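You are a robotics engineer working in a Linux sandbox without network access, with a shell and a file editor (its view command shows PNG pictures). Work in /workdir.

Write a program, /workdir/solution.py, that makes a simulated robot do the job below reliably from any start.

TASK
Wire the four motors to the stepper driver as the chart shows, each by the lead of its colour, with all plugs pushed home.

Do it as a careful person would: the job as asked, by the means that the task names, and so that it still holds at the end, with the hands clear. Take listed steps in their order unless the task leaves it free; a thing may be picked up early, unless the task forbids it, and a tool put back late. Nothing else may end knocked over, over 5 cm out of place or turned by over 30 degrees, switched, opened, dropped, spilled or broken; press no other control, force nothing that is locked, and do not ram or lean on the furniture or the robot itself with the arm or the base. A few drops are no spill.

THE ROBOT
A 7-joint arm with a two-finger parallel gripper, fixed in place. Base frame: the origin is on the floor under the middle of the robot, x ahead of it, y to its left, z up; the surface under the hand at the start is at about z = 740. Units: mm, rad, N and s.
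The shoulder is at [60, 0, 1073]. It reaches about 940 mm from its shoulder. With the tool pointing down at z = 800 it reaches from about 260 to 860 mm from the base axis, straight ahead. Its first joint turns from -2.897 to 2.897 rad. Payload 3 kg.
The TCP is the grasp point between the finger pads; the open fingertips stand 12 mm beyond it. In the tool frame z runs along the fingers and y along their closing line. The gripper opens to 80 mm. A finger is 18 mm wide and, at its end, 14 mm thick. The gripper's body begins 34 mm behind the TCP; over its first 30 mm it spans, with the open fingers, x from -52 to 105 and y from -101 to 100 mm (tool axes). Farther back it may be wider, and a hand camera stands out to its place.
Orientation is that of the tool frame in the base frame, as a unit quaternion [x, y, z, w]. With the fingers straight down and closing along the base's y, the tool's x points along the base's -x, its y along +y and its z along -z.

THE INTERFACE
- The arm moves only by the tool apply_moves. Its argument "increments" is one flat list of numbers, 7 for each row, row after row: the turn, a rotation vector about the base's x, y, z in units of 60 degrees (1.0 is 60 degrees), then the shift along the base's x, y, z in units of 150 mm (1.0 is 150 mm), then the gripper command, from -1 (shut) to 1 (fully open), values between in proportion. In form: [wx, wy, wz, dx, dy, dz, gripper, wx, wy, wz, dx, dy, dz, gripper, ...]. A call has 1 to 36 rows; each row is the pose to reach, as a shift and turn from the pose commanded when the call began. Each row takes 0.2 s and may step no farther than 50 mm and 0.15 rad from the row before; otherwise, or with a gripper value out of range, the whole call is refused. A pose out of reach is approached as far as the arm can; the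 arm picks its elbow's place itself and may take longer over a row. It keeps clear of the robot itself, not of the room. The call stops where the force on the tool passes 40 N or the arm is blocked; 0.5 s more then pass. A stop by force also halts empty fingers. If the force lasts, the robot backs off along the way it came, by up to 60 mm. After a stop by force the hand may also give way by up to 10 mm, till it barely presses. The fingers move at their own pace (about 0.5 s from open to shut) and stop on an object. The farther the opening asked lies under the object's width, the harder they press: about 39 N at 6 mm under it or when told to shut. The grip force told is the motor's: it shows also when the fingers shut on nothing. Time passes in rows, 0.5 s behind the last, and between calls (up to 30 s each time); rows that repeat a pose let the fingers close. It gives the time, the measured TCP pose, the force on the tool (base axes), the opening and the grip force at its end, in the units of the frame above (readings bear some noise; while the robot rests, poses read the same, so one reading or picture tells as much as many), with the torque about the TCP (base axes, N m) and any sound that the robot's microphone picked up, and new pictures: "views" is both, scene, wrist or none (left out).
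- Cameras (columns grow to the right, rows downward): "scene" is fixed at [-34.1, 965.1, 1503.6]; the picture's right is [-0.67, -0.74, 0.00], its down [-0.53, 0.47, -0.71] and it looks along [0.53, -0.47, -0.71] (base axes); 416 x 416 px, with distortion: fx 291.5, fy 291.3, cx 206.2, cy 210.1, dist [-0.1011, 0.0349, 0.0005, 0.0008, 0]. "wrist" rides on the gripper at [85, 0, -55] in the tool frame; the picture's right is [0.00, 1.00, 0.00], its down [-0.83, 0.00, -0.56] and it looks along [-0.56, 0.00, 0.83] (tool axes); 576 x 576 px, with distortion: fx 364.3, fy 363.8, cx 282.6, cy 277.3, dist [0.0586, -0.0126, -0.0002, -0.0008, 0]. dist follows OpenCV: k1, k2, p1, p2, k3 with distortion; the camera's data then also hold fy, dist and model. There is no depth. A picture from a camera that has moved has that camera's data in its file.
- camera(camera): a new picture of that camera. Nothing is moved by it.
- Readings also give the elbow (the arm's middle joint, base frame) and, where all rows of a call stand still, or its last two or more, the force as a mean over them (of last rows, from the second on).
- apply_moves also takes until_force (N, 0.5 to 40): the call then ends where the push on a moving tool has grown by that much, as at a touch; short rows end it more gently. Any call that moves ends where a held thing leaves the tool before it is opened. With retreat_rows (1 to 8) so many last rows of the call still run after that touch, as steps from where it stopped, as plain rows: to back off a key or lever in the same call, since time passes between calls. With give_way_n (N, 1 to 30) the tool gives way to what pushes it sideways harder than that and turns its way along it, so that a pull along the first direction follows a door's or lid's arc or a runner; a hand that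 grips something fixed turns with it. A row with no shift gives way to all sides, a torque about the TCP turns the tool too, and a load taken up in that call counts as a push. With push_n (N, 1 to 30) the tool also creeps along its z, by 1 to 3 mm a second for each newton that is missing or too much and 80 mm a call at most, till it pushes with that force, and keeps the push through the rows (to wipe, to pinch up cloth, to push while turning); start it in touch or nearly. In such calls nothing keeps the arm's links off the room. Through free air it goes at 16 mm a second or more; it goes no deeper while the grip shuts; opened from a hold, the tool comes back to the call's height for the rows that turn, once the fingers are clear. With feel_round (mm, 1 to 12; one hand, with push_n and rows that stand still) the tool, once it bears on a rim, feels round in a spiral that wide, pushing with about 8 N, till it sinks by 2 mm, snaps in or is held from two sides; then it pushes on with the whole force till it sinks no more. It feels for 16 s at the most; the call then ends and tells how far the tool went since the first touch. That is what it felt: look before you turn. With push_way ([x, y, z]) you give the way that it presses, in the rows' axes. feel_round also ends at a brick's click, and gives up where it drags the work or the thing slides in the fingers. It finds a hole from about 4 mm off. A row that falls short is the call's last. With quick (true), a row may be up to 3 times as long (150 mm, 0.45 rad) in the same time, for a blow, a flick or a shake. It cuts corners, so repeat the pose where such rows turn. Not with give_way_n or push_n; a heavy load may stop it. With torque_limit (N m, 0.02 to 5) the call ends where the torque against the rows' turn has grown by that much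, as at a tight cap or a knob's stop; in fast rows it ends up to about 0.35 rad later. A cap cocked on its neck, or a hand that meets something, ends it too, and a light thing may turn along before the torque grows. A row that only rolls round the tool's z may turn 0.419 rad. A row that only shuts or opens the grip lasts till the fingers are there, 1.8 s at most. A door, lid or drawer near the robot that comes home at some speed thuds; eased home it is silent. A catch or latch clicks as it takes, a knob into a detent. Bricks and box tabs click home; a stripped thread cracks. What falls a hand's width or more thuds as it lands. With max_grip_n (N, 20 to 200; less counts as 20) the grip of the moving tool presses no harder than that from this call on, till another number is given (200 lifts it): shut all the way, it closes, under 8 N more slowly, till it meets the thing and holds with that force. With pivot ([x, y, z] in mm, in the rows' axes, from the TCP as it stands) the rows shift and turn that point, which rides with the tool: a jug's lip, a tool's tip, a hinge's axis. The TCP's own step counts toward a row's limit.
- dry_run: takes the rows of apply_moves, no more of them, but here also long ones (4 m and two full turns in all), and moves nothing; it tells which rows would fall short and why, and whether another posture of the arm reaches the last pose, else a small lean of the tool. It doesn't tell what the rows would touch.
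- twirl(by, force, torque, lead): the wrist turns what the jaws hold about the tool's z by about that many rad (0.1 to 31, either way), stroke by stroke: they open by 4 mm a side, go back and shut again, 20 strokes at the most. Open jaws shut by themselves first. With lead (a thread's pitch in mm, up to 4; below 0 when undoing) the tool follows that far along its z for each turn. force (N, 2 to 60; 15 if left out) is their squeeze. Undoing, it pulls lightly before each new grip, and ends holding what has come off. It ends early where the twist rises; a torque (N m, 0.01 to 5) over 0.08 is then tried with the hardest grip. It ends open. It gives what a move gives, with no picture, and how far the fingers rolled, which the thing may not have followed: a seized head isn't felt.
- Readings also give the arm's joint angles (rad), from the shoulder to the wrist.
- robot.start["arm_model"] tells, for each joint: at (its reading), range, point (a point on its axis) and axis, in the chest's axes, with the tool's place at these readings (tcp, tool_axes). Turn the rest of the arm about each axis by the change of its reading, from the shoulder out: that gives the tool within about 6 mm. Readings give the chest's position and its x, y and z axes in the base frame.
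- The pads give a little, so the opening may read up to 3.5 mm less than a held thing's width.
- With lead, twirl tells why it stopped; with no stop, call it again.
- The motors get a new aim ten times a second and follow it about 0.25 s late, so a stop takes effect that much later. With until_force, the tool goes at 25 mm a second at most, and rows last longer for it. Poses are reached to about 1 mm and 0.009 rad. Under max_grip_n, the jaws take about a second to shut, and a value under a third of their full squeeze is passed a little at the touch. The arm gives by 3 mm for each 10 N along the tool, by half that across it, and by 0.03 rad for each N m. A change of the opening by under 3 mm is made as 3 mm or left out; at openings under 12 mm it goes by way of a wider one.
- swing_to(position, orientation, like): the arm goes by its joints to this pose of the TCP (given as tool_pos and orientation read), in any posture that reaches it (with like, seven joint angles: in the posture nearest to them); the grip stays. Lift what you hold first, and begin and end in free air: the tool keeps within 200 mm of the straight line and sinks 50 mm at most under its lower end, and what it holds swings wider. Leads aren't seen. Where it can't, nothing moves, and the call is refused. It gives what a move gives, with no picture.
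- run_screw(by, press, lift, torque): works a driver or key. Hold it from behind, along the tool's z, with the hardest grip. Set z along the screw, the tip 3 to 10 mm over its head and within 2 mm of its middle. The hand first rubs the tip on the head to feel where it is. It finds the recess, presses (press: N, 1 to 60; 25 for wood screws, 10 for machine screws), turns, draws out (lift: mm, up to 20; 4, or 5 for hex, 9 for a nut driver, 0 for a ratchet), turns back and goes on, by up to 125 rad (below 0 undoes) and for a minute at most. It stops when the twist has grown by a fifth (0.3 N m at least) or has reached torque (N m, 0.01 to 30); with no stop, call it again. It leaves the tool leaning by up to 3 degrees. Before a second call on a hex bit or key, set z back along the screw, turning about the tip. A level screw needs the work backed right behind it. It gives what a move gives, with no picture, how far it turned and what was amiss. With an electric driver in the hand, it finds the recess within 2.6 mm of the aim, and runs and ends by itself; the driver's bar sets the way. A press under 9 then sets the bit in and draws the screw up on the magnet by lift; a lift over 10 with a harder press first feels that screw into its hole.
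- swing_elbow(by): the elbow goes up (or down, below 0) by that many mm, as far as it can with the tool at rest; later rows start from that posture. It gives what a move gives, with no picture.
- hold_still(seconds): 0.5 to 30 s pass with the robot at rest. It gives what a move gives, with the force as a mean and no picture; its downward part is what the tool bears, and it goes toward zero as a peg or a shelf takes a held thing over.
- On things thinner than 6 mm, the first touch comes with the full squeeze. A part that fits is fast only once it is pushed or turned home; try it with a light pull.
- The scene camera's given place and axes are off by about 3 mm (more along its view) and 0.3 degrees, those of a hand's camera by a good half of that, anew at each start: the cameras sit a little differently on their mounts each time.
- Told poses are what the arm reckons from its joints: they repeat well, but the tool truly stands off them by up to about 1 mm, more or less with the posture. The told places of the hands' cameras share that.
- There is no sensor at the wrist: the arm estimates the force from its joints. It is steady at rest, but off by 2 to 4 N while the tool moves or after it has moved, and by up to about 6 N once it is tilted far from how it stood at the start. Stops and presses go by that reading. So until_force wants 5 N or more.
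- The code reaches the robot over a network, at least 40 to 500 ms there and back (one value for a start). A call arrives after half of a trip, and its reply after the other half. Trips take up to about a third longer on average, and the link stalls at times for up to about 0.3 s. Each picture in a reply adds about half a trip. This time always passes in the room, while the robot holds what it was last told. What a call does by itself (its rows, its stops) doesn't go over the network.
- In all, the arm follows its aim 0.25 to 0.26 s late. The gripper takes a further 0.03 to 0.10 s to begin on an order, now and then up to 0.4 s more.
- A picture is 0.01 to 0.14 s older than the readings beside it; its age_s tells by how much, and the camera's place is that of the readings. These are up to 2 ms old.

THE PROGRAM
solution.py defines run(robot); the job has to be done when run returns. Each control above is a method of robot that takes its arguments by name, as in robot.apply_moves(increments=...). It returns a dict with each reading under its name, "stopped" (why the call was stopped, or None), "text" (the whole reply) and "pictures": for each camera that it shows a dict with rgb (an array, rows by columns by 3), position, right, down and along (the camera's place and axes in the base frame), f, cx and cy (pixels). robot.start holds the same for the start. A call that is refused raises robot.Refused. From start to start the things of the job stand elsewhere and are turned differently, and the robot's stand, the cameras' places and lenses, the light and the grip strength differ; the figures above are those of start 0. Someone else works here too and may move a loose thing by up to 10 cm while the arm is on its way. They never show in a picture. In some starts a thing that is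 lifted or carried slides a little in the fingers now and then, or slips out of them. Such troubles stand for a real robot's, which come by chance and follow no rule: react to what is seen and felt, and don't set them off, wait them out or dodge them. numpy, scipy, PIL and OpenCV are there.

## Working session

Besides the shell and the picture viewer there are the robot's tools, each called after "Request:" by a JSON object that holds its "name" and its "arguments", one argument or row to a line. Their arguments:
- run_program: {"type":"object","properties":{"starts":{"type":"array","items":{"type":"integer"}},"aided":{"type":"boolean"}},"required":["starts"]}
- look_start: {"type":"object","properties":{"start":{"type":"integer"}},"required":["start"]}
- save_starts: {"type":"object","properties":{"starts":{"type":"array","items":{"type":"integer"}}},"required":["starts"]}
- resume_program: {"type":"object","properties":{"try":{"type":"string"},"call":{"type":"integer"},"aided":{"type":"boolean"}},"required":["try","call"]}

Start 0 reads:
t: 0.0
tool_pos: [177.8, 472.4, 1097.7]
orientation: [0.0, 1.0, 0.0, 0.0]
force: [0.0, 0.0, 0.0]
moment: [0.0, 0.0, 0.0]
grip_width: 80.1
grip_force: 0.0
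joint angles: [1.321, -0.201, 0.005, 2.227, 0.002, 1.117, 1.325]
elbow: [64.0, 17.0, 1399.0]
chest position: [-0.0, -0.0, 1073.0]
chest axes: [[1.0, 0.0002, 0.0], [-0.0002, 1.0, 0.0], [0.0, 0.0, 1.0]]
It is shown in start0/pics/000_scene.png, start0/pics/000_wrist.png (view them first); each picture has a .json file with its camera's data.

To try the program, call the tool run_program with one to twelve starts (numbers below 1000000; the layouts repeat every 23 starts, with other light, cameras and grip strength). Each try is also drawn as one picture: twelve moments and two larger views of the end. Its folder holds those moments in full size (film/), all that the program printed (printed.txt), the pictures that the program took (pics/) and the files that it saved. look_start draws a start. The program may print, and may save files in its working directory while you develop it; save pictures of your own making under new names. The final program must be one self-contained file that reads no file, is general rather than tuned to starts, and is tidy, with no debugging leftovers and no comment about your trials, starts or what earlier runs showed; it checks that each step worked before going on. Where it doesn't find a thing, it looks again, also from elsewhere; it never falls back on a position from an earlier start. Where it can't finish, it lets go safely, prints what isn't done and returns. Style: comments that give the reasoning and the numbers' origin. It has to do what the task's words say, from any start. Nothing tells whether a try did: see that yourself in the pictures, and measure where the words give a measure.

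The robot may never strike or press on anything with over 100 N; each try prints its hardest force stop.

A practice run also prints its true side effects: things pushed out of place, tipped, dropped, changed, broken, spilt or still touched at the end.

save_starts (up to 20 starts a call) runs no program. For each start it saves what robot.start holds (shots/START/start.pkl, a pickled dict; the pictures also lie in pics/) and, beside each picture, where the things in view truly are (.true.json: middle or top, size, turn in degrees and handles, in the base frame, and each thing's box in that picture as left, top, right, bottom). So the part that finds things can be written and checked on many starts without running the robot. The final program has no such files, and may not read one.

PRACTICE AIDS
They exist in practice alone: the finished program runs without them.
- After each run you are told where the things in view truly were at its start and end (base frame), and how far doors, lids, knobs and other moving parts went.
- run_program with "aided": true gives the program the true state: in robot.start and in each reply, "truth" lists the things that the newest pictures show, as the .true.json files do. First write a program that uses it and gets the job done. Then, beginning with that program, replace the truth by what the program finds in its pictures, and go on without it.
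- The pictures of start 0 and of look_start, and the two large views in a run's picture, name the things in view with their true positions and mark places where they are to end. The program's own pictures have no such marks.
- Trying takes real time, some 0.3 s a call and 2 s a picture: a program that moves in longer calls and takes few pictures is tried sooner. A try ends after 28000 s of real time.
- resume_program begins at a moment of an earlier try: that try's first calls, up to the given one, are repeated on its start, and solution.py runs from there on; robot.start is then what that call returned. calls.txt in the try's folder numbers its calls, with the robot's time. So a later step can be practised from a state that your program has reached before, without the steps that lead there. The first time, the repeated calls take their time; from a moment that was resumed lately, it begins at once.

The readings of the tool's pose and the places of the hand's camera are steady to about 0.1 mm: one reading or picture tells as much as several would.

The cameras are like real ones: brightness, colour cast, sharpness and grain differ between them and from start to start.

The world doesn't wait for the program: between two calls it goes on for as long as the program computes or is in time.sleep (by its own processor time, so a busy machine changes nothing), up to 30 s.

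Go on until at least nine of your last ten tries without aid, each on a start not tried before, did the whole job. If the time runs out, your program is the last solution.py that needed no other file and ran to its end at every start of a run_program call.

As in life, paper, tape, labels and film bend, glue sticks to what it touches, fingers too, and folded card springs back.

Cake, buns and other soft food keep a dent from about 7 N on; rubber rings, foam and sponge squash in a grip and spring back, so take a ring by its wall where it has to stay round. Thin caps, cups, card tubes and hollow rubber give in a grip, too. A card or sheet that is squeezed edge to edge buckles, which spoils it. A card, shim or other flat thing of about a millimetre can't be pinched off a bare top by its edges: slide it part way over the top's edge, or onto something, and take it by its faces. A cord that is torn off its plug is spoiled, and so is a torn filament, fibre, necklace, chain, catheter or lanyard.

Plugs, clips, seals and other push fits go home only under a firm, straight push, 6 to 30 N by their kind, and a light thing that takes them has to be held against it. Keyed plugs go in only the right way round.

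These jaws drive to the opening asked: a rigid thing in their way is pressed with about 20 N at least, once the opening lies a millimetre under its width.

```bash
cd /workdir; ls -laR . | head -50; cat start0/pics/*.json; python3 -c "import cv2, numpy, scipy; print(cv2.__version__, numpy.__version__, scipy.__version__)"; nproc; free -g
```

```text
.:
total 16
drwxr-xr-x  4 agent agent 4096 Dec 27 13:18 .
drwxr-xr-x 22 root  root  4096 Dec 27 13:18 ..
drwxr-xr-x  2 agent agent 4096 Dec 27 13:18 pics
drwxr-xr-x  3 agent agent 4096 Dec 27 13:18 start0

./pics:
total 8
drwxr-xr-x 2 agent agent 4096 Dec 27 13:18 .
drwxr-xr-x 4 agent agent 4096 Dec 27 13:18 ..

./start0:
total 12
drwxr-xr-x 3 agent agent 4096 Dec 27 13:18 .
drwxr-xr-x 4 agent agent 4096 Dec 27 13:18 ..
drwxr-xr-x 2 agent agent 4096 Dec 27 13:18 pics

./start0/pics:
total 876
drwxr-xr-x 2 agent agent   4096 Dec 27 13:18 .
drwxr-xr-x 3 agent agent   4096 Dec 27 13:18 ..
-rw-r--r-- 1 agent agent    274 Jan  1  1970 000_scene.json
-rw-r--r-- 1 agent agent 320081 Jan  1  1970 000_scene.png
-rw-r--r-- 1 agent agent    270 Jan  1  1970 000_wrist.json
-rw-r--r-- 1 agent agent 555572 Jan  1  1970 000_wrist.png
{"position": [-34.1, 965.1, 1503.6], "right": [-0.6692, -0.7431, 0.0], "down": [-0.5258, 0.4735, -0.7066], "along": [0.5251, -0.4728, -0.7076], "f": 291.5, "cx": 206.2, "cy": 210.1, "fy": 291.3, "dist": [-0.1011, 0.0349, 0.0005, 0.0008, 0], "model": "radial", "age_s": 0.02}{"position": [92.7, 472.3, 1153.3], "right": [-0.002, 1.0, 0.0012], "down": [0.8268, 0.0011, 0.5625], "along": [0.5625, 0.002, -0.8268], "f": 364.3, "cx": 282.6, "cy": 277.3, "fy": 363.8, "dist": [0.0586, -0.0126, -0.0002, -0.0008, 0], "model": "radial", "age_s": 0.047}4.12.0 2.3.5 1.16.1
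2
               total        used        free      shared  buff/cache   available
Mem:               3           0           3           0           0           3
Swap:              0           0           0
```

View /workdir/start0/pics/000_scene.png

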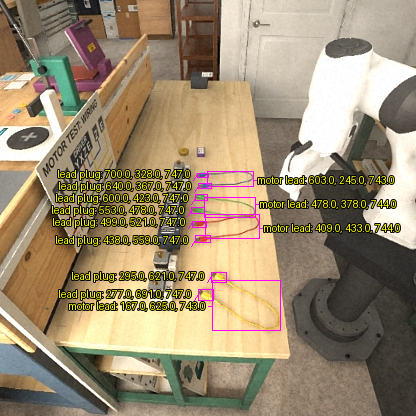

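View /workdir/start0/pics/000_wrist.png

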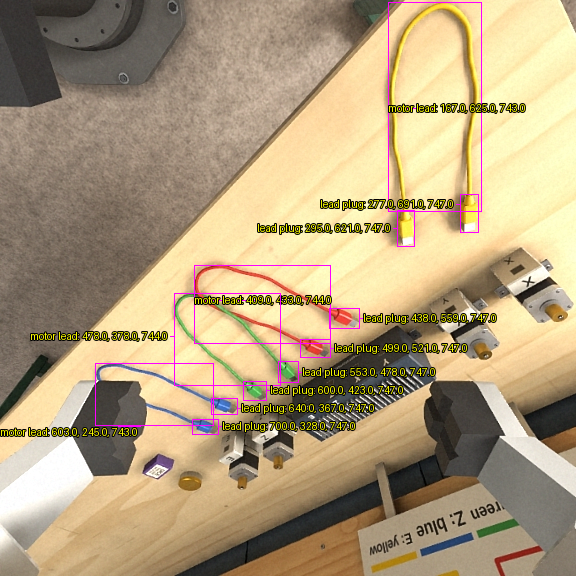

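Request:
{"name": "save_starts", "arguments": {
  "starts": [0,1,2,3,4,5,6,7,8,9,10,11]
}}

```text
shots/0: start.pkl, pics/000_scene.true.json, pics/000_wrist.true.json
shots/1: start.pkl, pics/000_scene.true.json, pics/000_wrist.true.json
shots/2: start.pkl, pics/000_scene.true.json, pics/000_wrist.true.json
shots/3: start.pkl, pics/000_scene.true.json, pics/000_wrist.true.json
shots/4: start.pkl, pics/000_scene.true.json, pics/000_wrist.true.json
shots/5: start.pkl, pics/000_scene.true.json, pics/000_wrist.true.json
shots/6: start.pkl, pics/000_scene.true.json, pics/000_wrist.true.json
shots/7: start.pkl, pics/000_scene.true.json, pics/000_wrist.true.json
shots/8: start.pkl, pics/000_scene.true.json, pics/000_wrist.true.json
shots/9: start.pkl, pics/000_scene.true.json, pics/000_wrist.true.json
shots/10: start.pkl, pics/000_scene.true.json, pics/000_wrist.true.json
shots/11: start.pkl, pics/000_scene.true.json, pics/000_wrist.true.json
```

Request:
{"name": "look_start", "arguments": {
  "start": 1
}}

```text
t: 0.0
tool_pos: [62.3, 389.4, 1085.1]
orientation: [0.0, 1.0, 0.001, -0.001]
force: [0.0, 0.0, 0.0]
moment: [0.0, 0.0, 0.0]
grip_width: 80.0
grip_force: 0.1
joint angles: [1.243, -0.524, 0.291, 2.532, 0.162, 1.119, 1.426]
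elbow: [9.0, -76.9, 1385.9]
chest position: [-0.0, -0.0, 1072.9]
chest axes: [[1.0, 0.0002, 0.0], [-0.0002, 1.0, 0.0], [0.0, 0.0, 1.0]]
pictures: runs/002_start1/pics/000_scene.png, runs/002_start1/pics/000_wrist.png
```

```bash
cd /workdir; ls -R shots/0; cat shots/0/pics/000_scene.true.json; echo; cat shots/0/pics/000_wrist.true.json; echo; python3 -c "
import pickle
d=pickle.load(open('shots/0/start.pkl','rb'))
for k,v in d.items():
    if k=='pictures':
        for c,p in v.items(): print(c,{a:(b if a!='rgb' else b.shape) for a,b in p.items()})
    else: print(k,':',v)
"
```

```text
shots/0:
pics
start.pkl

shots/0/pics:
000_scene.json
000_scene.png
000_scene.true.json
000_wrist.json
000_wrist.png
000_wrist.true.json
{"time_s": 0.0, "things": [{"name": "motor lead", "centre": [409.0, 433.0, 744.0], "corners": [[394.0, 354.0, 748.0], [487.0, 501.0, 747.0], [427.0, 540.0, 747.0], [355.0, 368.0, 746.0]], "top_z": 748.0, "box": [205, 214, 259, 238]}, {"name": "lead plug", "centre": [438.0, 559.0, 747.0], "size": [15.0, 14.0, 45.0], "yaw": -30.0, "tilt": 90, "foot_top_z": [740.0, 754.0], "box": [195, 235, 210, 242]}, {"name": "lead plug", "centre": [499.0, 521.0, 747.0], "size": [15.0, 14.0, 45.0], "yaw": -31.0, "tilt": 90, "foot_top_z": [740.0, 754.0], "box": [192, 221, 206, 227]}, {"name": "motor lead", "centre": [478.0, 378.0, 744.0], "corners": [[583.0, 409.0, 747.0], [534.0, 466.0, 747.0], [401.0, 352.0, 743.0], [429.0, 316.0, 742.0]], "top_z": 747.0, "box": [204, 197, 255, 217]}, {"name": "lead plug", "centre": [553.0, 478.0, 747.0], "size": [15.0, 14.0, 45.0], "yaw": -56.0, "tilt": 90, "foot_top_z": [740.0, 754.0], "box": [191, 207, 204, 213]}, {"name": "lead plug", "centre": [600.0, 423.0, 747.0], "size": [15.0, 14.0, 45.0], "yaw": -51.0, "tilt": 90, "foot_top_z":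 [740.0, 754.0], "box": [195, 194, 207, 200]}, {"name": "motor lead", "centre": [603.0, 245.0, 743.0], "corners": [[578.0, 168.0, 742.0], [688.0, 309.0, 747.0], [627.0, 348.0, 747.0], [542.0, 189.0, 742.0]], "top_z": 747.0, "box": [207, 171, 253, 186]}, {"name": "lead plug", "centre": [640.0, 367.0, 747.0], "size": [15.0, 14.0, 45.0], "yaw": -33.0, "tilt": 90, "foot_top_z": [740.0, 754.0], "box": [198, 183, 211, 188]}, {"name": "lead plug", "centre": [700.0, 328.0, 747.0], "size": [15.0, 14.0, 45.0], "yaw": -33.0, "tilt": 90, "foot_top_z": [740.0, 754.0], "box": [197, 173, 208, 177]}, {"name": "motor lead", "centre": [167.0, 625.0, 743.0], "corners": [[273.0, 616.0, 747.0], [255.0, 685.0, 747.0], [85.0, 625.0, 742.0], [96.0, 585.0, 742.0]], "top_z": 747.0, "box": [212, 280, 280, 330]}, {"name": "lead plug", "centre": [277.0, 691.0, 747.0], "size": [15.0, 14.0, 45.0], "yaw": -75.0, "tilt": 90, "foot_top_z": [740.0, 754.0], "box": [198, 289, 213, 300]}, {"name": "lead plug", "centre": [295.0, 621.0, 747.0], "size": [15.0, 14.0, 45.0], "yaw": -75.0, "tilt": 90, "foot_top_z": [740.0, 754.0], "box": [211, 272, 226, 282]}]}
{"time_s": 0.0, "things": [{"name": "motor lead", "centre": [409.0, 433.0, 744.0], "corners": [[394.0, 354.0, 748.0], [487.0, 501.0, 747.0], [427.0, 540.0, 747.0], [355.0, 368.0, 746.0]], "top_z": 748.0, "box": [194, 265, 330, 343]}, {"name": "lead plug", "centre": [438.0, 559.0, 747.0], "size": [15.0, 14.0, 45.0], "yaw": -30.0, "tilt": 90, "foot_top_z": [740.0, 754.0], "box": [329, 308, 359, 328]}, {"name": "lead plug", "centre": [499.0, 521.0, 747.0], "size": [15.0, 14.0, 45.0], "yaw": -31.0, "tilt": 90, "foot_top_z": [740.0, 754.0], "box": [300, 339, 330, 357]}, {"name": "motor lead", "centre": [478.0, 378.0, 744.0], "corners": [[583.0, 409.0, 747.0], [534.0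, 466.0, 747.0], [401.0, 352.0, 743.0], [429.0, 316.0, 742.0]], "top_z": 747.0, "box": [174, 293, 280, 385]}, {"name": "lead plug", "centre": [553.0, 478.0, 747.0], "size": [15.0, 14.0, 45.0], "yaw": -56.0, "tilt": 90, "foot_top_z": [740.0, 754.0], "box": [278, 361, 298, 382]}, {"name": "lead plug", "centre": [600.0, 423.0, 747.0], "size": [15.0, 14.0, 45.0], "yaw": -51.0, "tilt": 90, "foot_top_z": [740.0, 754.0], "box": [243, 381, 266, 400]}, {"name": "motor lead", "centre": [603.0, 245.0, 743.0], "corners": [[578.0, 168.0, 742.0], [688.0, 309.0, 747.0], [627.0, 348.0, 747.0], [542.0, 189.0, 742.0]], "top_z": 747.0, "box": [95, 363, 213, 425]}, {"name": "lead plug", "centre": [640.0, 367.0, 747.0], "size": [15.0, 14.0, 45.0], "yaw": -33.0, "tilt": 90, "foot_top_z": [740.0, 754.0], "box": [211, 398, 237, 414]}, {"name": "lead plug", "centre": [700.0, 328.0, 747.0], "size": [15.0, 14.0, 45.0], "yaw": -33.0, "tilt": 90, "foot_top_z": [740.0, 754.0], "box": [192, 419, 218, 434]}, {"name": "motor lead", "centre": [167.0, 625.0, 743.0], "corners": [[273.0, 616.0, 747.0], [255.0, 685.0, 747.0], [85.0, 625.0, 742.0], [96.0, 585.0, 742.0]], "top_z": 747.0, "box": [388, 2, 481, 211]}, {"name": "lead plug", "centre": [277.0, 691.0, 747.0], "size": [15.0, 14.0, 45.0], "yaw": -75.0, "tilt": 90, "foot_top_z": [740.0, 754.0], "box": [460, 194, 478, 232]}, {"name": "lead plug", "centre": [295.0, 621.0, 747.0], "size": [15.0, 14.0, 45.0], "yaw": -75.0, "tilt": 90, "foot_top_z": [740.0, 754.0], "box": [397, 210, 414, 246]}]}
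stopped : None
text : t: 0.0
tool_pos: [177.8, 472.4, 1097.7]
orientation: [0.0, 1.0, 0.0, 0.0]
force: [0.0, 0.0, 0.0]
moment: [0.0, 0.0, 0.0]
grip_width: 80.1
grip_force: 0.0
joint angles: [1.321, -0.201, 0.005, 2.227, 0.002, 1.117, 1.325]
elbow: [64.0, 17.0, 1399.0]
chest position: [-0.0, -0.0, 1073.0]
chest axes: [[1.0, 0.0002, 0.0], [-0.0002, 1.0, 0.0], [0.0, 0.0, 1.0]]
t : 0.0
tool_pos : [177.8, 472.4, 1097.7]
orientation : [0.0, 1.0, 0.0, 0.0]
force : [0.0, 0.0, 0.0]
moment : [0.0, 0.0, 0.0]
grip_width : 80.1
grip_force : 0.0
joint angles : [1.321, -0.201, 0.005, 2.227, 0.002, 1.117, 1.325]
elbow : [64.0, 17.0, 1399.0]
chest position : [-0.0, -0.0, 1073.0]
chest axes : [[1.0, 0.0002, 0.0], [-0.0002, 1.0, 0.0], [0.0, 0.0, 1.0]]
scene {'position': array([ -34.1,  965.1, 1503.6]), 'right': array([-0.6692, -0.7431,  0.    ]), 'down': array([-0.5258,  0.4735, -0.7066]), 'along': array([ 0.5251, -0.4728, -0.7076]), 'f': 291.5, 'cx': 206.2, 'cy': 210.1, 'fy': 291.3, 'dist': array([-0.1011,  0.0349,  0.0005,  0.0008,  0.    ]), 'model': 'radial', 'age_s': 0.02, 'rgb': (416, 416, 3)}
wrist {'position': array([  92.7,  472.3, 1153.3]), 'right': array([-0.002 ,  1.    ,  0.0012]), 'down': array([0.8268, 0.0011, 0.5625]), 'along': array([ 0.5625,  0.002 , -0.8268]), 'f': 364.3, 'cx': 282.6, 'cy': 277.3, 'fy': 363.8, 'dist': array([ 0.0586, -0.0126, -0.0002, -0.0008,  0.    ]), 'model': 'radial', 'age_s': 0.047, 'rgb': (576, 576, 3)}
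arm_model : {'at': [1.32087, -0.20141, 0.00506, 2.22704, 0.00105, 1.11614, 1.32523], 'range': [[-2.86234, 2.86234], [-1.72788, 1.72788], [-2.86234, 2.86234], [0.10472, 3.03687], [-2.86234, 2.86234], [-0.57596, 3.12414], [-3.64774, 2.07694]], 'point': [[60.0, 0.0, 0.0], [60.0, 0.0, 0.0], [44.4, -61.2, 309.6], [64.0, 17.2, 326.1], [156.5, 387.0, 231.5], [156.5, 387.0, 231.5], [177.9, 472.3, 124.5]], 'axis': [[0.0, 0.0, 1.0], [-0.9689, 0.2473, 0.0], [-0.0495, -0.1938, 0.9798], [-0.9702, 0.2425, -0.001], [0.2183, 0.8714, -0.4393], [-0.9701, 0.2429, -0.0001], [0.0001, -0.0002, -1.0]], 'slides': [False, False, False, False, False, False, False], 'tcp': [177.9, 472.3, 24.5], 'tool_axes': [[-1.0, -0.0002, -0.0001], [-0.0002, 1.0, -0.0002], [0.0001, -0.0002, -1.0]]}
```

View /workdir/runs/002_start1/pics/000_wrist.png

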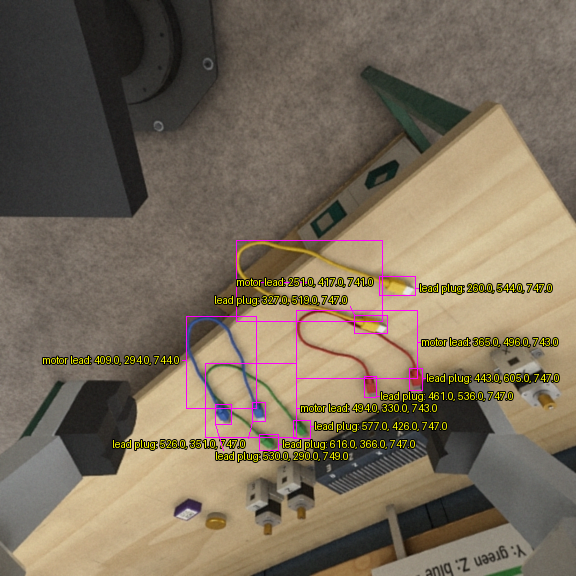

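Request:
{"name": "save_starts", "arguments": {
  "starts": [12,13,14,15,16,17,18,19,20,21,22]
}}

```text
shots/12: start.pkl, pics/000_scene.true.json, pics/000_wrist.true.json
shots/13: start.pkl, pics/000_scene.true.json, pics/000_wrist.true.json
shots/14: start.pkl, pics/000_scene.true.json, pics/000_wrist.true.json
shots/15: start.pkl, pics/000_scene.true.json, pics/000_wrist.true.json
shots/16: start.pkl, pics/000_scene.true.json, pics/000_wrist.true.json
shots/17: start.pkl, pics/000_scene.true.json, pics/000_wrist.true.json
shots/18: start.pkl, pics/000_scene.true.json, pics/000_wrist.true.json
shots/19: start.pkl, pics/000_scene.true.json, pics/000_wrist.true.json
shots/20: start.pkl, pics/000_scene.true.json, pics/000_wrist.true.json
shots/21: start.pkl, pics/000_scene.true.json, pics/000_wrist.true.json
shots/22: start.pkl, pics/000_scene.true.json, pics/000_wrist.true.json
```

```bash
cd /workdir; mkdir -p dev; cat > dev/mont.py <<'E'
import cv2, numpy as np, sys
def mont(files, cols, out, scale=1.0, labels=None):
    ims=[cv2.imread(f) if isinstance(f,str) else f for f in files]
    ims=[cv2.resize(i,None,fx=scale,fy=scale,interpolation=cv2.INTER_AREA if scale<1 else cv2.INTER_CUBIC) for i in ims]
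    h=max(i.shape[0] for i in ims); w=max(i.shape[1] for i in ims)
    rows=(len(ims)+cols-1)//cols
    M=np.zeros((rows*h,cols*w,3),np.uint8)
    for k,i in enumerate(ims):
        i=i.copy()
        if labels: cv2.putText(i,str(labels[k]),(4,18),0,0.6,(255,0,255),2)
        M[k//cols*h:k//cols*h+i.shape[0],k%cols*w:k%cols*w+i.shape[1]]=i
    cv2.imwrite(out,M)
E
python3 -c "
import sys; sys.path.insert(0,'dev')
from mont import *
mont([f'shots/{i}/pics/000_wrist.png' for i in range(0,12)],4,'dev/w1.png',0.8,list(range(12)))
mont([f'shots/{i}/pics/000_wrist.png' for i in range(12,23)],4,'dev/w2.png',0.8,list(range(12,23)))
mont([f'shots/{i}/pics/000_scene.png' for i in range(0,12)],4,'dev/s1.png',1.0,list(range(12)))
mont([f'shots/{i}/pics/000_scene.png' for i in range(12,23)],4,'dev/s2.png',1.0,list(range(12,23)))
"
```

```text
(no output)
```

View /workdir/dev/w1.png

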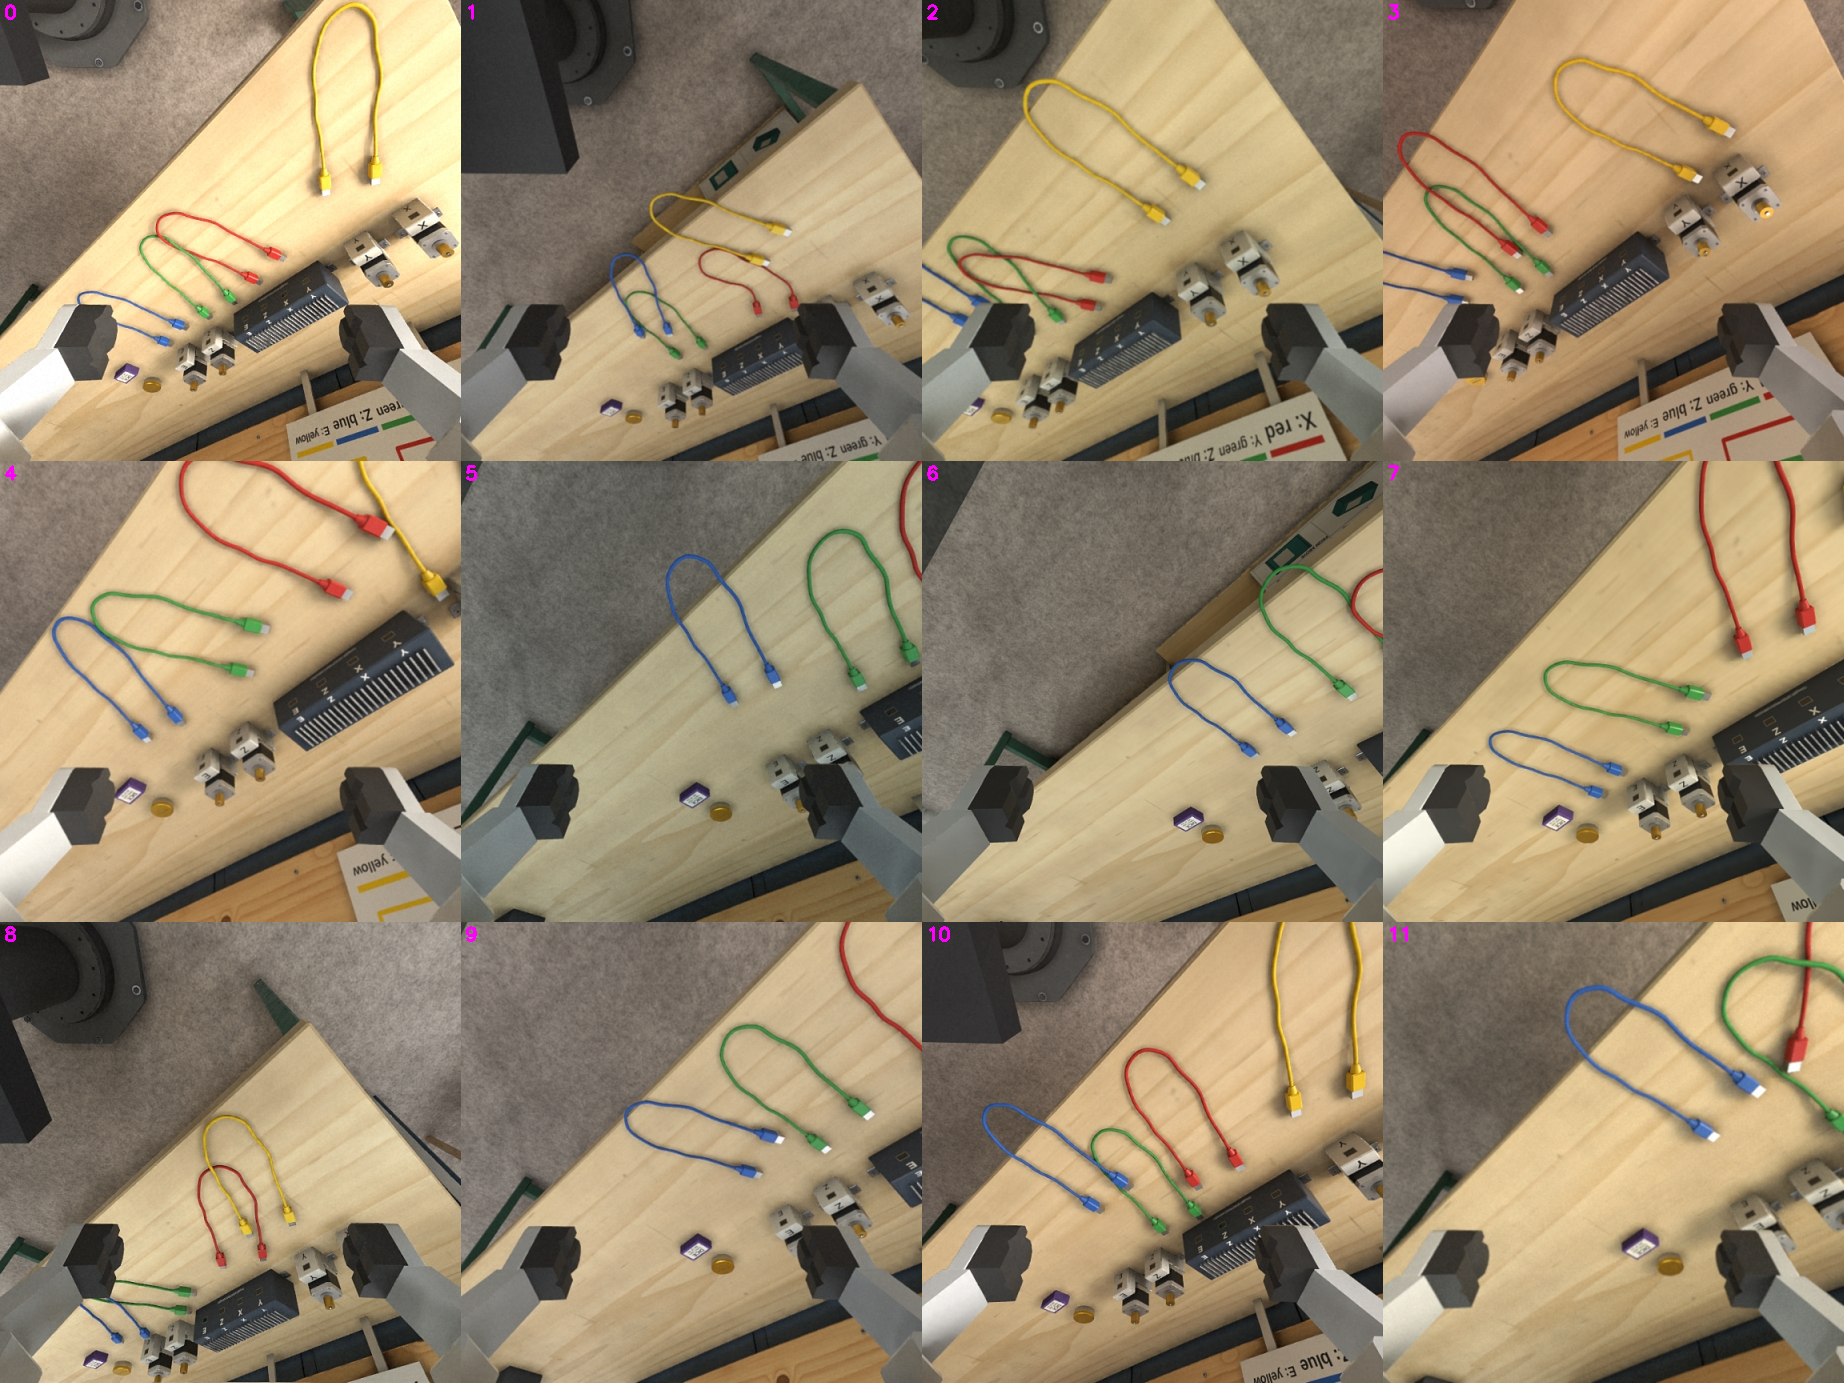

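View /workdir/dev/s1.png

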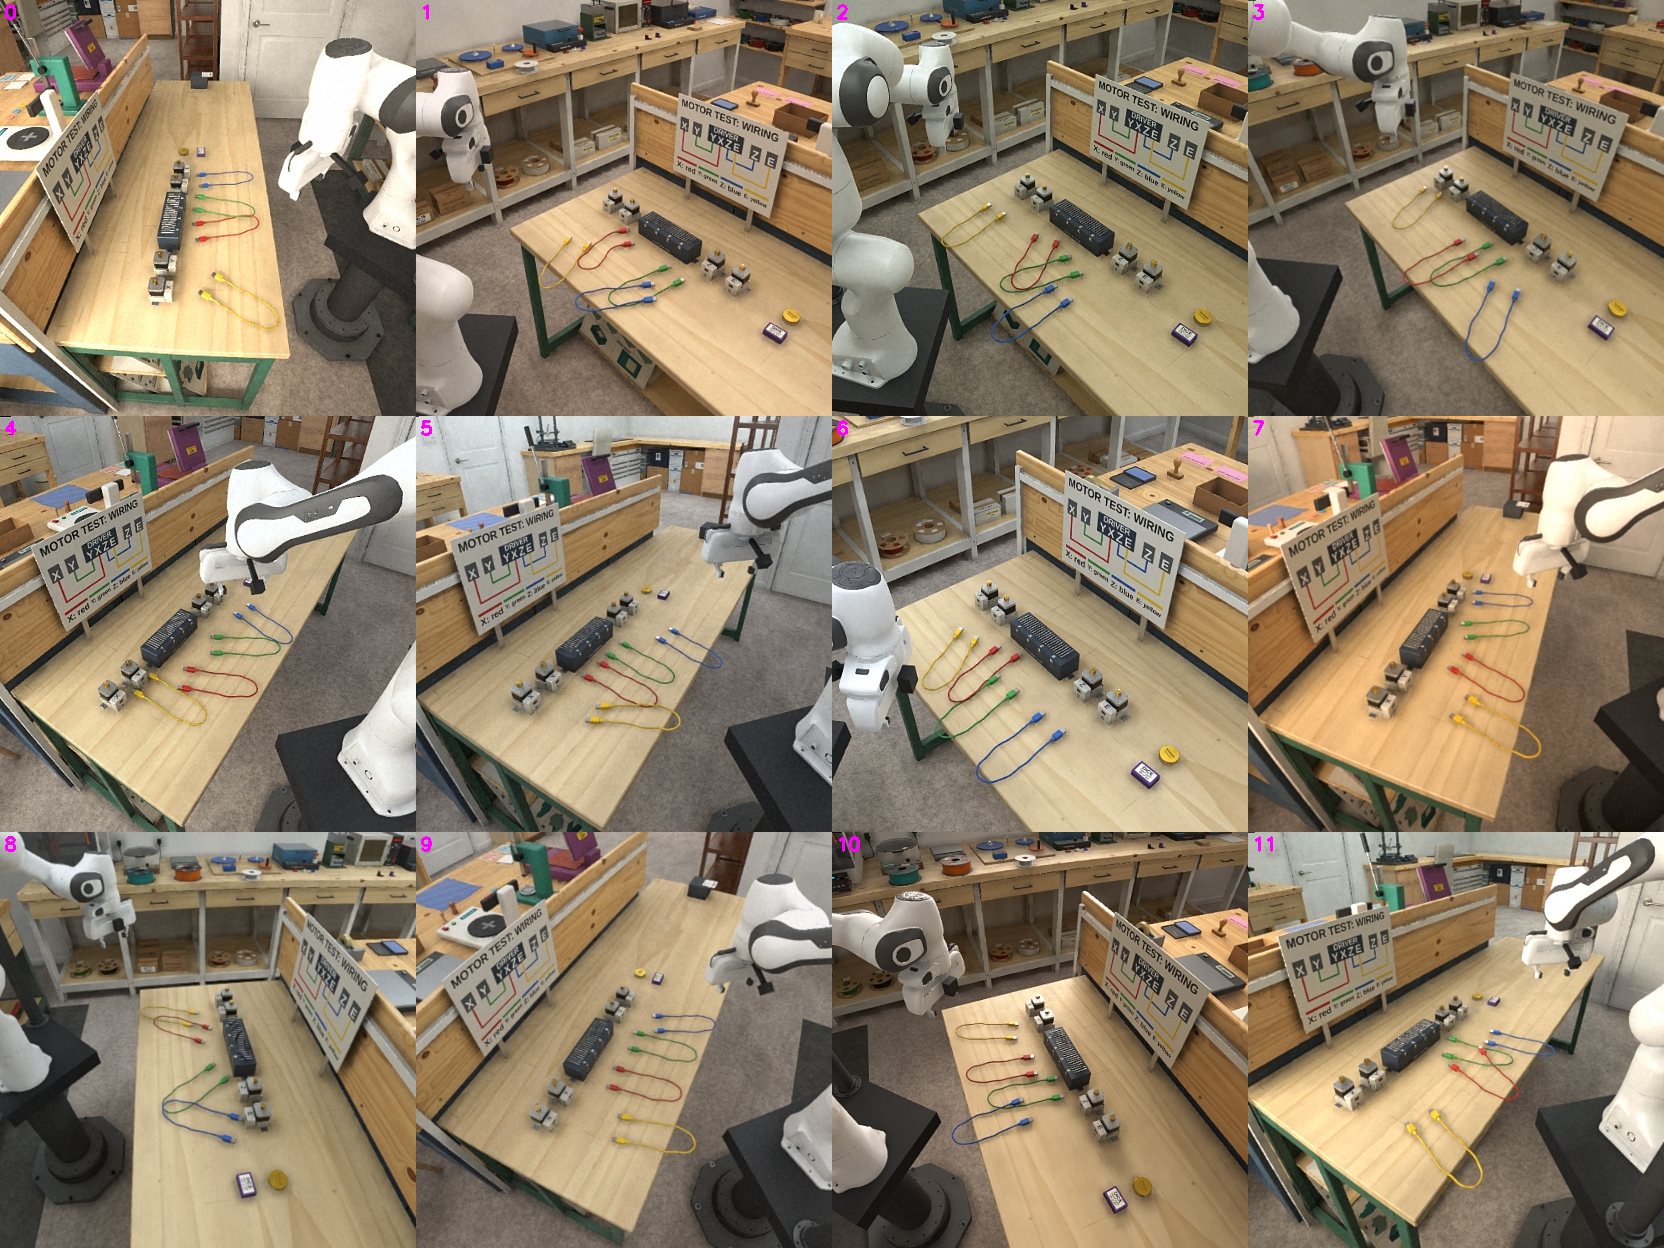

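View /workdir/dev/s2.png

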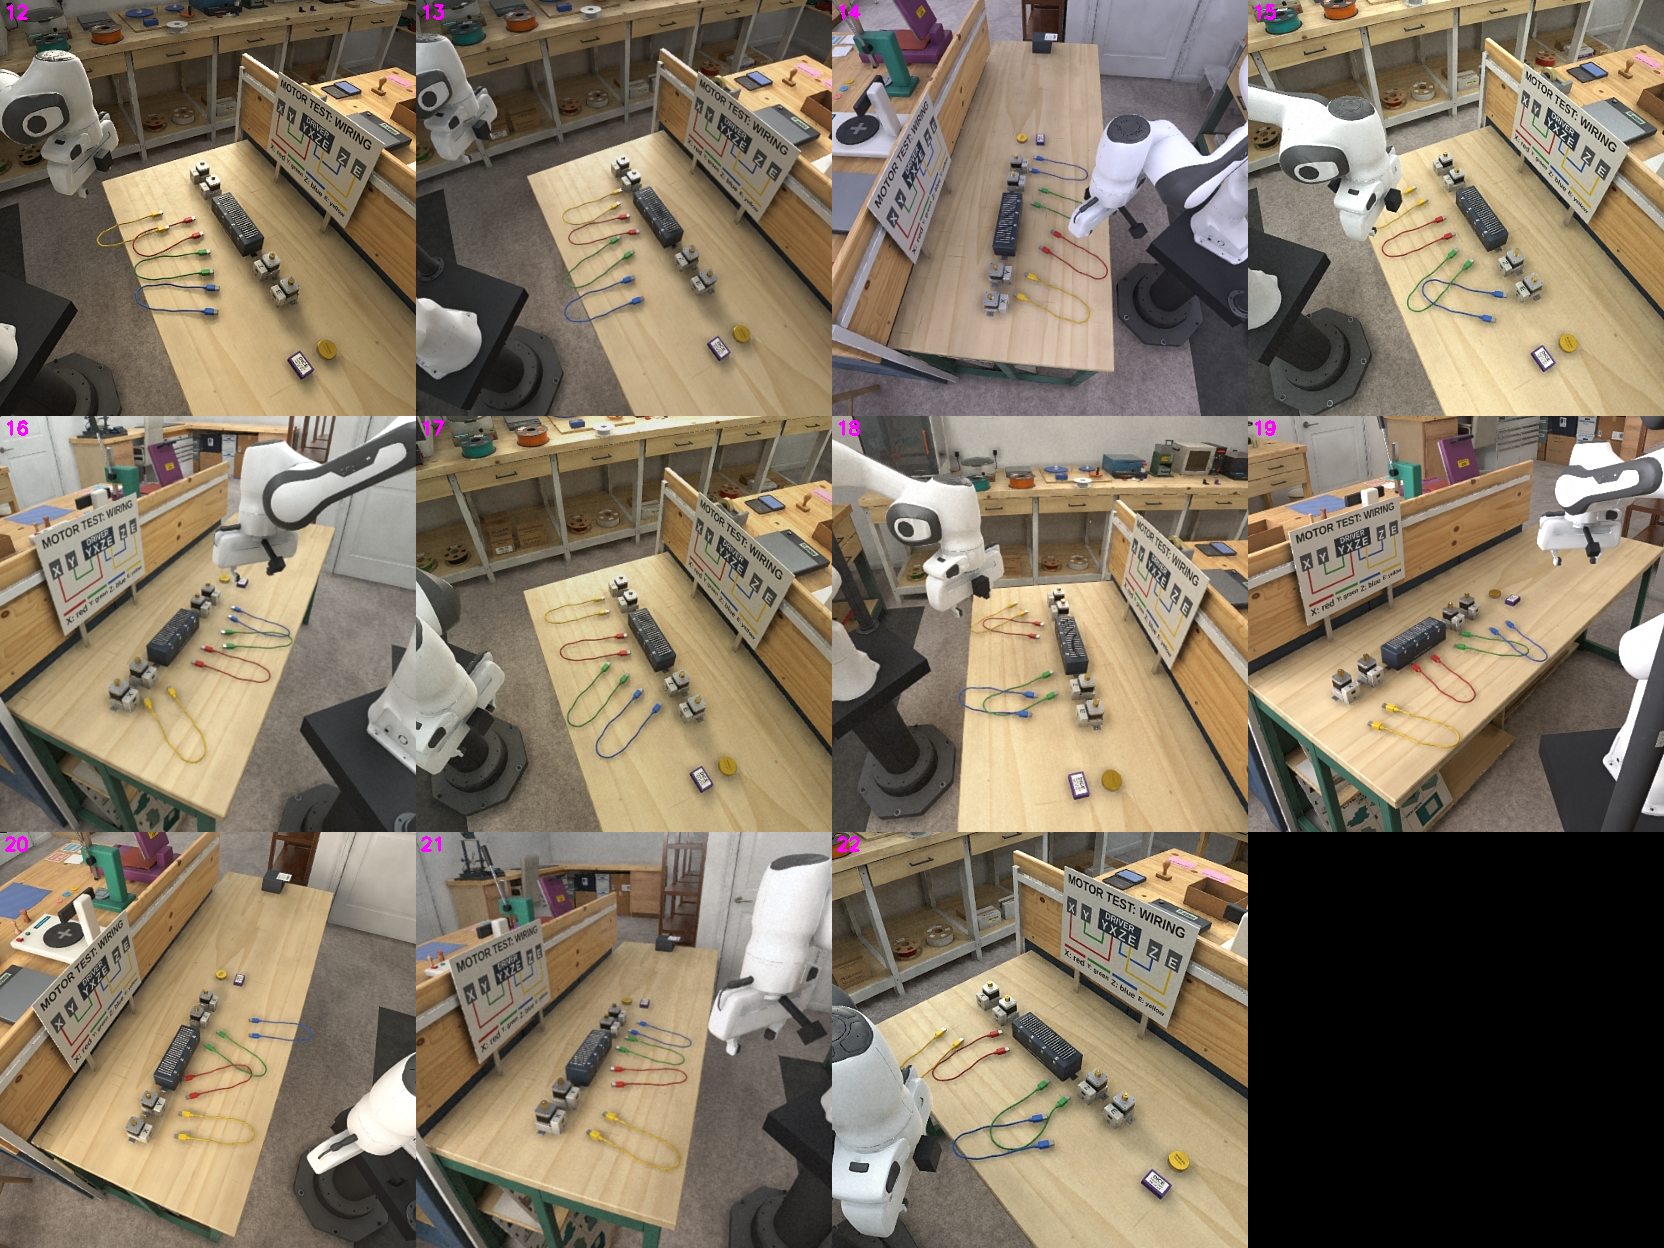

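```bash
cd /workdir; python3 -c "
import pickle,json,numpy as np
for i in range(23):
    d=pickle.load(open(f'shots/{i}/start.pkl','rb'))
    t=json.load(open(f'shots/{i}/pics/000_scene.true.json'))['things']
    print(i,d['tool_pos'],d['orientation'],d['chest position'],np.round(d['pictures']['scene']['position']),round(d['pictures']['wrist']['f']), set(x['name'] for x in t))
    print('    ',[(int(x['centre'][0]),int(x['centre'][1]),int(x['centre'][2]),int(x['yaw']),x['tilt']) for x in t if x['name']=='lead plug'])
"
```

```text
0 [177.8, 472.4, 1097.7] [0.0, 1.0, 0.0, 0.0] [-0.0, -0.0, 1073.0] [ -34.  965. 1504.] 364 {'lead plug', 'motor lead'}
     [(438, 559, 747, -30, 90), (499, 521, 747, -31, 90), (553, 478, 747, -56, 90), (600, 423, 747, -51, 90), (640, 367, 747, -33, 90), (700, 328, 747, -33, 90), (277, 691, 747, -75, 90), (295, 621, 747, -75, 90)]
1 [62.3, 389.4, 1085.1] [0.0, 1.0, 0.001, -0.001] [-0.0, -0.0, 1072.9] [ 498. -576. 1670.] 364 {'lead plug', 'motor lead'}
     [(443, 605, 747, -75, 90), (461, 536, 747, -75, 90), (577, 426, 747, -61, 90), (616, 366, 747, -54, 90), (526, 351, 747, -76, 88), (530, 290, 749, -75, 87), (260, 544, 747, -20, 90), (327, 519, 747, -20, 90)]
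2 [120.4, 524.9, 1038.9] [-0.001, 1.0, 0.001, -0.001] [-0.0, -0.1, 1072.9] [ 481. -573. 1696.] 364 {'lead plug', 'motor lead'}
     [(382, 446, 747, -17, 90), (450, 424, 747, -18, 90), (479, 362, 747, -65, 88), (513, 300, 747, -66, 90), (444, 241, 747, -51, 90), (488, 195, 747, -46, 90), (201, 581, 747, -37, 90), (259, 538, 747, -37, 90)]
3 [330.9, 451.5, 1074.4] [-0.001, 1.0, 0.0, 0.0] [-0.1, -0.0, 1072.9] [ 561. -335. 1480.] 364 {'lead plug', 'motor lead'}
     [(515, 341, 747, -51, 90), (561, 285, 747, -50, 90), (605, 335, 747, -55, 90), (647, 276, 747, -56, 90), (619, 187, 747, -20, 90), (687, 162, 747, -20, 90), (357, 594, 747, -25, 90), (423, 563, 747, -25, 90)]
4 [403.3, 269.1, 1061.2] [-0.001, 1.0, 0.0, 0.0] [0.0, 0.1, 1073.0] [-176.  488. 1520.] 364 {'lead plug', 'motor lead'}
     [(361, 432, 747, -22, 90), (428, 405, 747, -22, 90), (475, 306, 747, -14, 90), (545, 289, 747, -14, 90), (634, 186, 747, -59, 90), (671, 124, 747, -59, 90), (372, 570, 747, -42, 90), (426, 522, 747, -42, 90)]
5 [387.4, 135.8, 1061.2] [0.0, 1.0, 0.0, 0.0] [0.1, 0.1, 1073.0] [-256.  599. 1407.] 364 {'lead plug', 'motor lead'}
     [(423, 533, 747, -45, 90), (469, 478, 747, -50, 90), (503, 446, 747, -54, 90), (546, 388, 747, -54, 90), (539, 263, 747, -59, 90), (577, 201, 747, -59, 90), (265, 543, 747, -17, 90), (304, 510, 747, -11, 89)]
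6 [400.0, 63.9, 1045.0] [-0.002, 1.0, -0.002, -0.001] [0.0, -0.0, 1073.0] [ 723. -479. 1746.] 364 {'lead plug', 'motor lead'}
     [(492, 504, 747, -35, 90), (556, 483, 747, -40, 90), (509, 395, 747, -38, 90), (565, 351, 747, -38, 90), (639, 285, 747, -41, 90), (694, 238, 747, -41, 90), (374, 562, 747, -16, 90), (428, 531, 747, -10, 90)]
7 [394.3, 283.5, 1029.1] [0.0, 1.0, 0.0, 0.001] [-0.0, -0.1, 1072.9] [-140.  778. 1438.] 364 {'lead plug', 'motor lead'}
     [(446, 519, 747, -62, 90), (480, 455, 747, -62, 90), (556, 408, 747, -16, 90), (625, 388, 747, -16, 90), (721, 297, 747, -29, 90), (784, 262, 747, -29, 90), (288, 580, 747, -59, 90), (326, 519, 747, -59, 90)]
8 [23.0, 485.6, 1018.1] [0.0, 1.0, 0.0, -0.001] [-0.0, -0.1, 1073.0] [ 910. -115. 1500.] 364 {'lead plug', 'motor lead'}
     [(398, 548, 747, -82, 90), (422, 473, 747, -78, 90), (527, 400, 747, -12, 90), (597, 386, 747, -12, 90), (700, 292, 747, -72, 90), (721, 224, 747, -72, 90), (303, 586, 747, -70, 90), (333, 516, 747, -68, 90)]
9 [419.4, 131.2, 1055.1] [-0.001, 1.0, -0.001, 0.0] [-0.2, -0.2, 1073.0] [ -62.  630. 1610.] 364 {'lead plug', 'motor lead'}
     [(404, 487, 747, -35, 90), (463, 445, 747, -35, 90), (522, 371, 747, -36, 90), (580, 328, 747, -36, 90), (567, 254, 747, -18, 90), (636, 232, 747, -18, 90), (235, 523, 747, -31, 90), (297, 486, 747, -31, 90)]
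10 [149.0, 384.6, 1040.7] [0.0, 1.0, 0.0, 0.0] [-0.1, 0.1, 1073.0] [ 628.  -90. 1571.] 364 {'lead plug', 'motor lead'}
     [(329, 518, 747, -56, 90), (369, 458, 747, -56, 90), (437, 467, 747, -55, 90), (479, 408, 747, -54, 90), (371, 344, 747, -43, 89), (425, 294, 747, -43, 90), (208, 643, 747, -68, 90), (235, 576, 747, -68, 90)]
11 [422.8, 93.6, 1009.4] [0.001, 1.0, 0.0, 0.0] [0.0, 0.0, 1073.1] [-358.  561. 1367.] 364 {'lead plug', 'motor lead', 'dice pack'}
     [(372, 401, 747, -57, 90), (435, 293, 747, -80, 90), (431, 407, 747, -34, 90), (521, 376, 747, -38, 90), (470, 253, 747, -32, 90), (531, 215, 747, -32, 90), (163, 555, 747, -65, 90), (194, 490, 747, -64, 90)]
12 [229.3, 389.0, 1069.9] [0.0, 1.0, 0.0, 0.0] [0.1, -0.1, 1072.9] [ 662.  -52. 1555.] 364 {'lead plug', 'motor lead'}
     [(367, 603, 747, -48, 90), (415, 550, 747, -48, 90), (457, 494, 747, -63, 90), (490, 429, 747, -63, 90), (521, 386, 747, -75, 90), (540, 316, 747, -75, 90), (252, 591, 747, -48, 90), (300, 537, 747, -48, 90)]
13 [5.3, 425.3, 1095.4] [0.0, 1.0, 0.0, 0.0] [0.1, -0.0, 1073.1] [ 564.  -39. 1619.] 364 {'lead plug', 'motor lead'}
     [(375, 566, 747, -58, 90), (425, 513, 747, -63, 90), (375, 465, 747, -34, 90), (435, 425, 747, -34, 90), (460, 341, 747, -51, 90), (505, 285, 747, -51, 90), (313, 667, 747, -45, 90), (329, 603, 747, -32, 90)]
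14 [240.9, 455.3, 1033.8] [0.0, 1.0, -0.001, 0.001] [0.1, -0.2, 1073.1] [  38.  819. 1641.] 364 {'lead plug', 'motor lead'}
     [(375, 514, 747, -74, 90), (395, 445, 747, -74, 90), (536, 418, 747, -63, 90), (569, 354, 747, -63, 90), (670, 320, 747, -55, 90), (711, 261, 747, -55, 90), (302, 675, 747, -66, 90), (332, 610, 747, -66, 90)]
15 [414.9, 221.8, 1043.5] [-0.001, 1.0, -0.001, 0.0] [0.0, 0.2, 1073.0] [ 706. -145. 1630.] 364 {'lead plug', 'motor lead'}
     [(465, 448, 747, -47, 90), (514, 396, 747, -47, 90), (546, 338, 747, -25, 90), (602, 317, 747, -24, 87), (715, 251, 747, -82, 90), (701, 173, 747, -86, 90), (322, 539, 747, -33, 90), (383, 499, 747, -33, 90)]
16 [378.6, 285.2, 1055.5] [0.0, 1.0, 0.001, 0.001] [-0.0, 0.1, 1073.2] [-226.  627. 1415.] 364 {'lead plug', 'motor lead'}
     [(435, 409, 747, -44, 90), (487, 359, 747, -44, 90), (476, 291, 747, -19, 90), (544, 267, 747, -19, 90), (609, 218, 747, -64, 90), (659, 182, 747, -57, 90), (341, 584, 747, -79, 90), (355, 513, 747, -79, 90)]
17 [481.9, -53.5, 1057.7] [0.0, 1.0, 0.0, 0.0] [0.2, 0.0, 1073.0] [ 821. -157. 1626.] 364 {'lead plug', 'motor lead'}
     [(563, 470, 747, -59, 90), (600, 408, 747, -59, 90), (565, 335, 747, -13, 90), (635, 318, 747, -13, 90), (693, 286, 747, -18, 90), (762, 264, 747, -18, 90), (417, 604, 747, -52, 90), (461, 547, 747, -52, 90)]
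18 [402.6, 270.6, 1053.2] [0.0, 1.0, -0.001, -0.001] [-0.2, 0.1, 1073.2] [ 876.  -84. 1469.] 364 {'lead plug', 'motor lead'}
     [(355, 592, 747, -66, 90), (385, 526, 747, -66, 90), (530, 412, 747, -22, 90), (589, 355, 747, -21, 90), (539, 318, 747, -61, 88), (567, 256, 747, -59, 89), (196, 623, 747, -12, 90), (267, 605, 747, -14, 88)]
19 [398.3, 100.2, 1102.1] [0.0, 1.0, 0.0, 0.0] [-0.1, 0.1, 1073.0] [-587.  498. 1562.] 364 {'lead plug', 'motor lead'}
     [(463, 517, 747, -56, 90), (503, 457, 747, -56, 90), (555, 373, 747, -23, 90), (622, 349, 747, -23, 90), (632, 253, 747, -63, 88), (667, 192, 747, -67, 90), (234, 623, 747, -28, 90), (297, 589, 747, -28, 90)]
20 [43.2, 412.6, 1064.2] [0.0, 1.0, 0.0, 0.0] [0.0, 0.0, 1072.8] [ -14.  733. 1661.] 364 {'lead plug', 'motor lead'}
     [(415, 594, 747, -6, 90), (481, 584, 747, -5, 90), (567, 469, 747, -62, 90), (602, 405, 747, -61, 90), (548, 299, 747, -29, 90), (611, 264, 747, -29, 90), (304, 673, 747, -30, 90), (366, 637, 747, -30, 90)]
21 [126.6, 422.5, 1067.3] [0.0, 1.0, 0.0, 0.0] [-0.0, -0.0, 1073.2] [-168.  837. 1366.] 364 {'lead plug', 'motor lead'}
     [(455, 522, 747, -22, 90), (520, 493, 747, -29, 90), (610, 429, 747, -55, 90), (652, 372, 747, -53, 90), (686, 339, 747, -58, 90), (725, 278, 747, -58, 90), (317, 661, 747, -59, 90), (354, 600, 747, -59, 90)]
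22 [471.2, 9.9, 1044.9] [0.0, 1.0, 0.0, 0.0] [-0.0, 0.1, 1073.2] [ 674. -196. 1556.] 364 {'lead plug', 'motor lead'}
     [(476, 571, 747, -66, 90), (506, 505, 747, -66, 90), (632, 397, 747, -41, 90), (686, 350, 747, -41, 90), (628, 295, 747, -73, 90), (649, 226, 747, -73, 90), (311, 560, 747, -30, 90), (374, 523, 747, -30, 90)]
```

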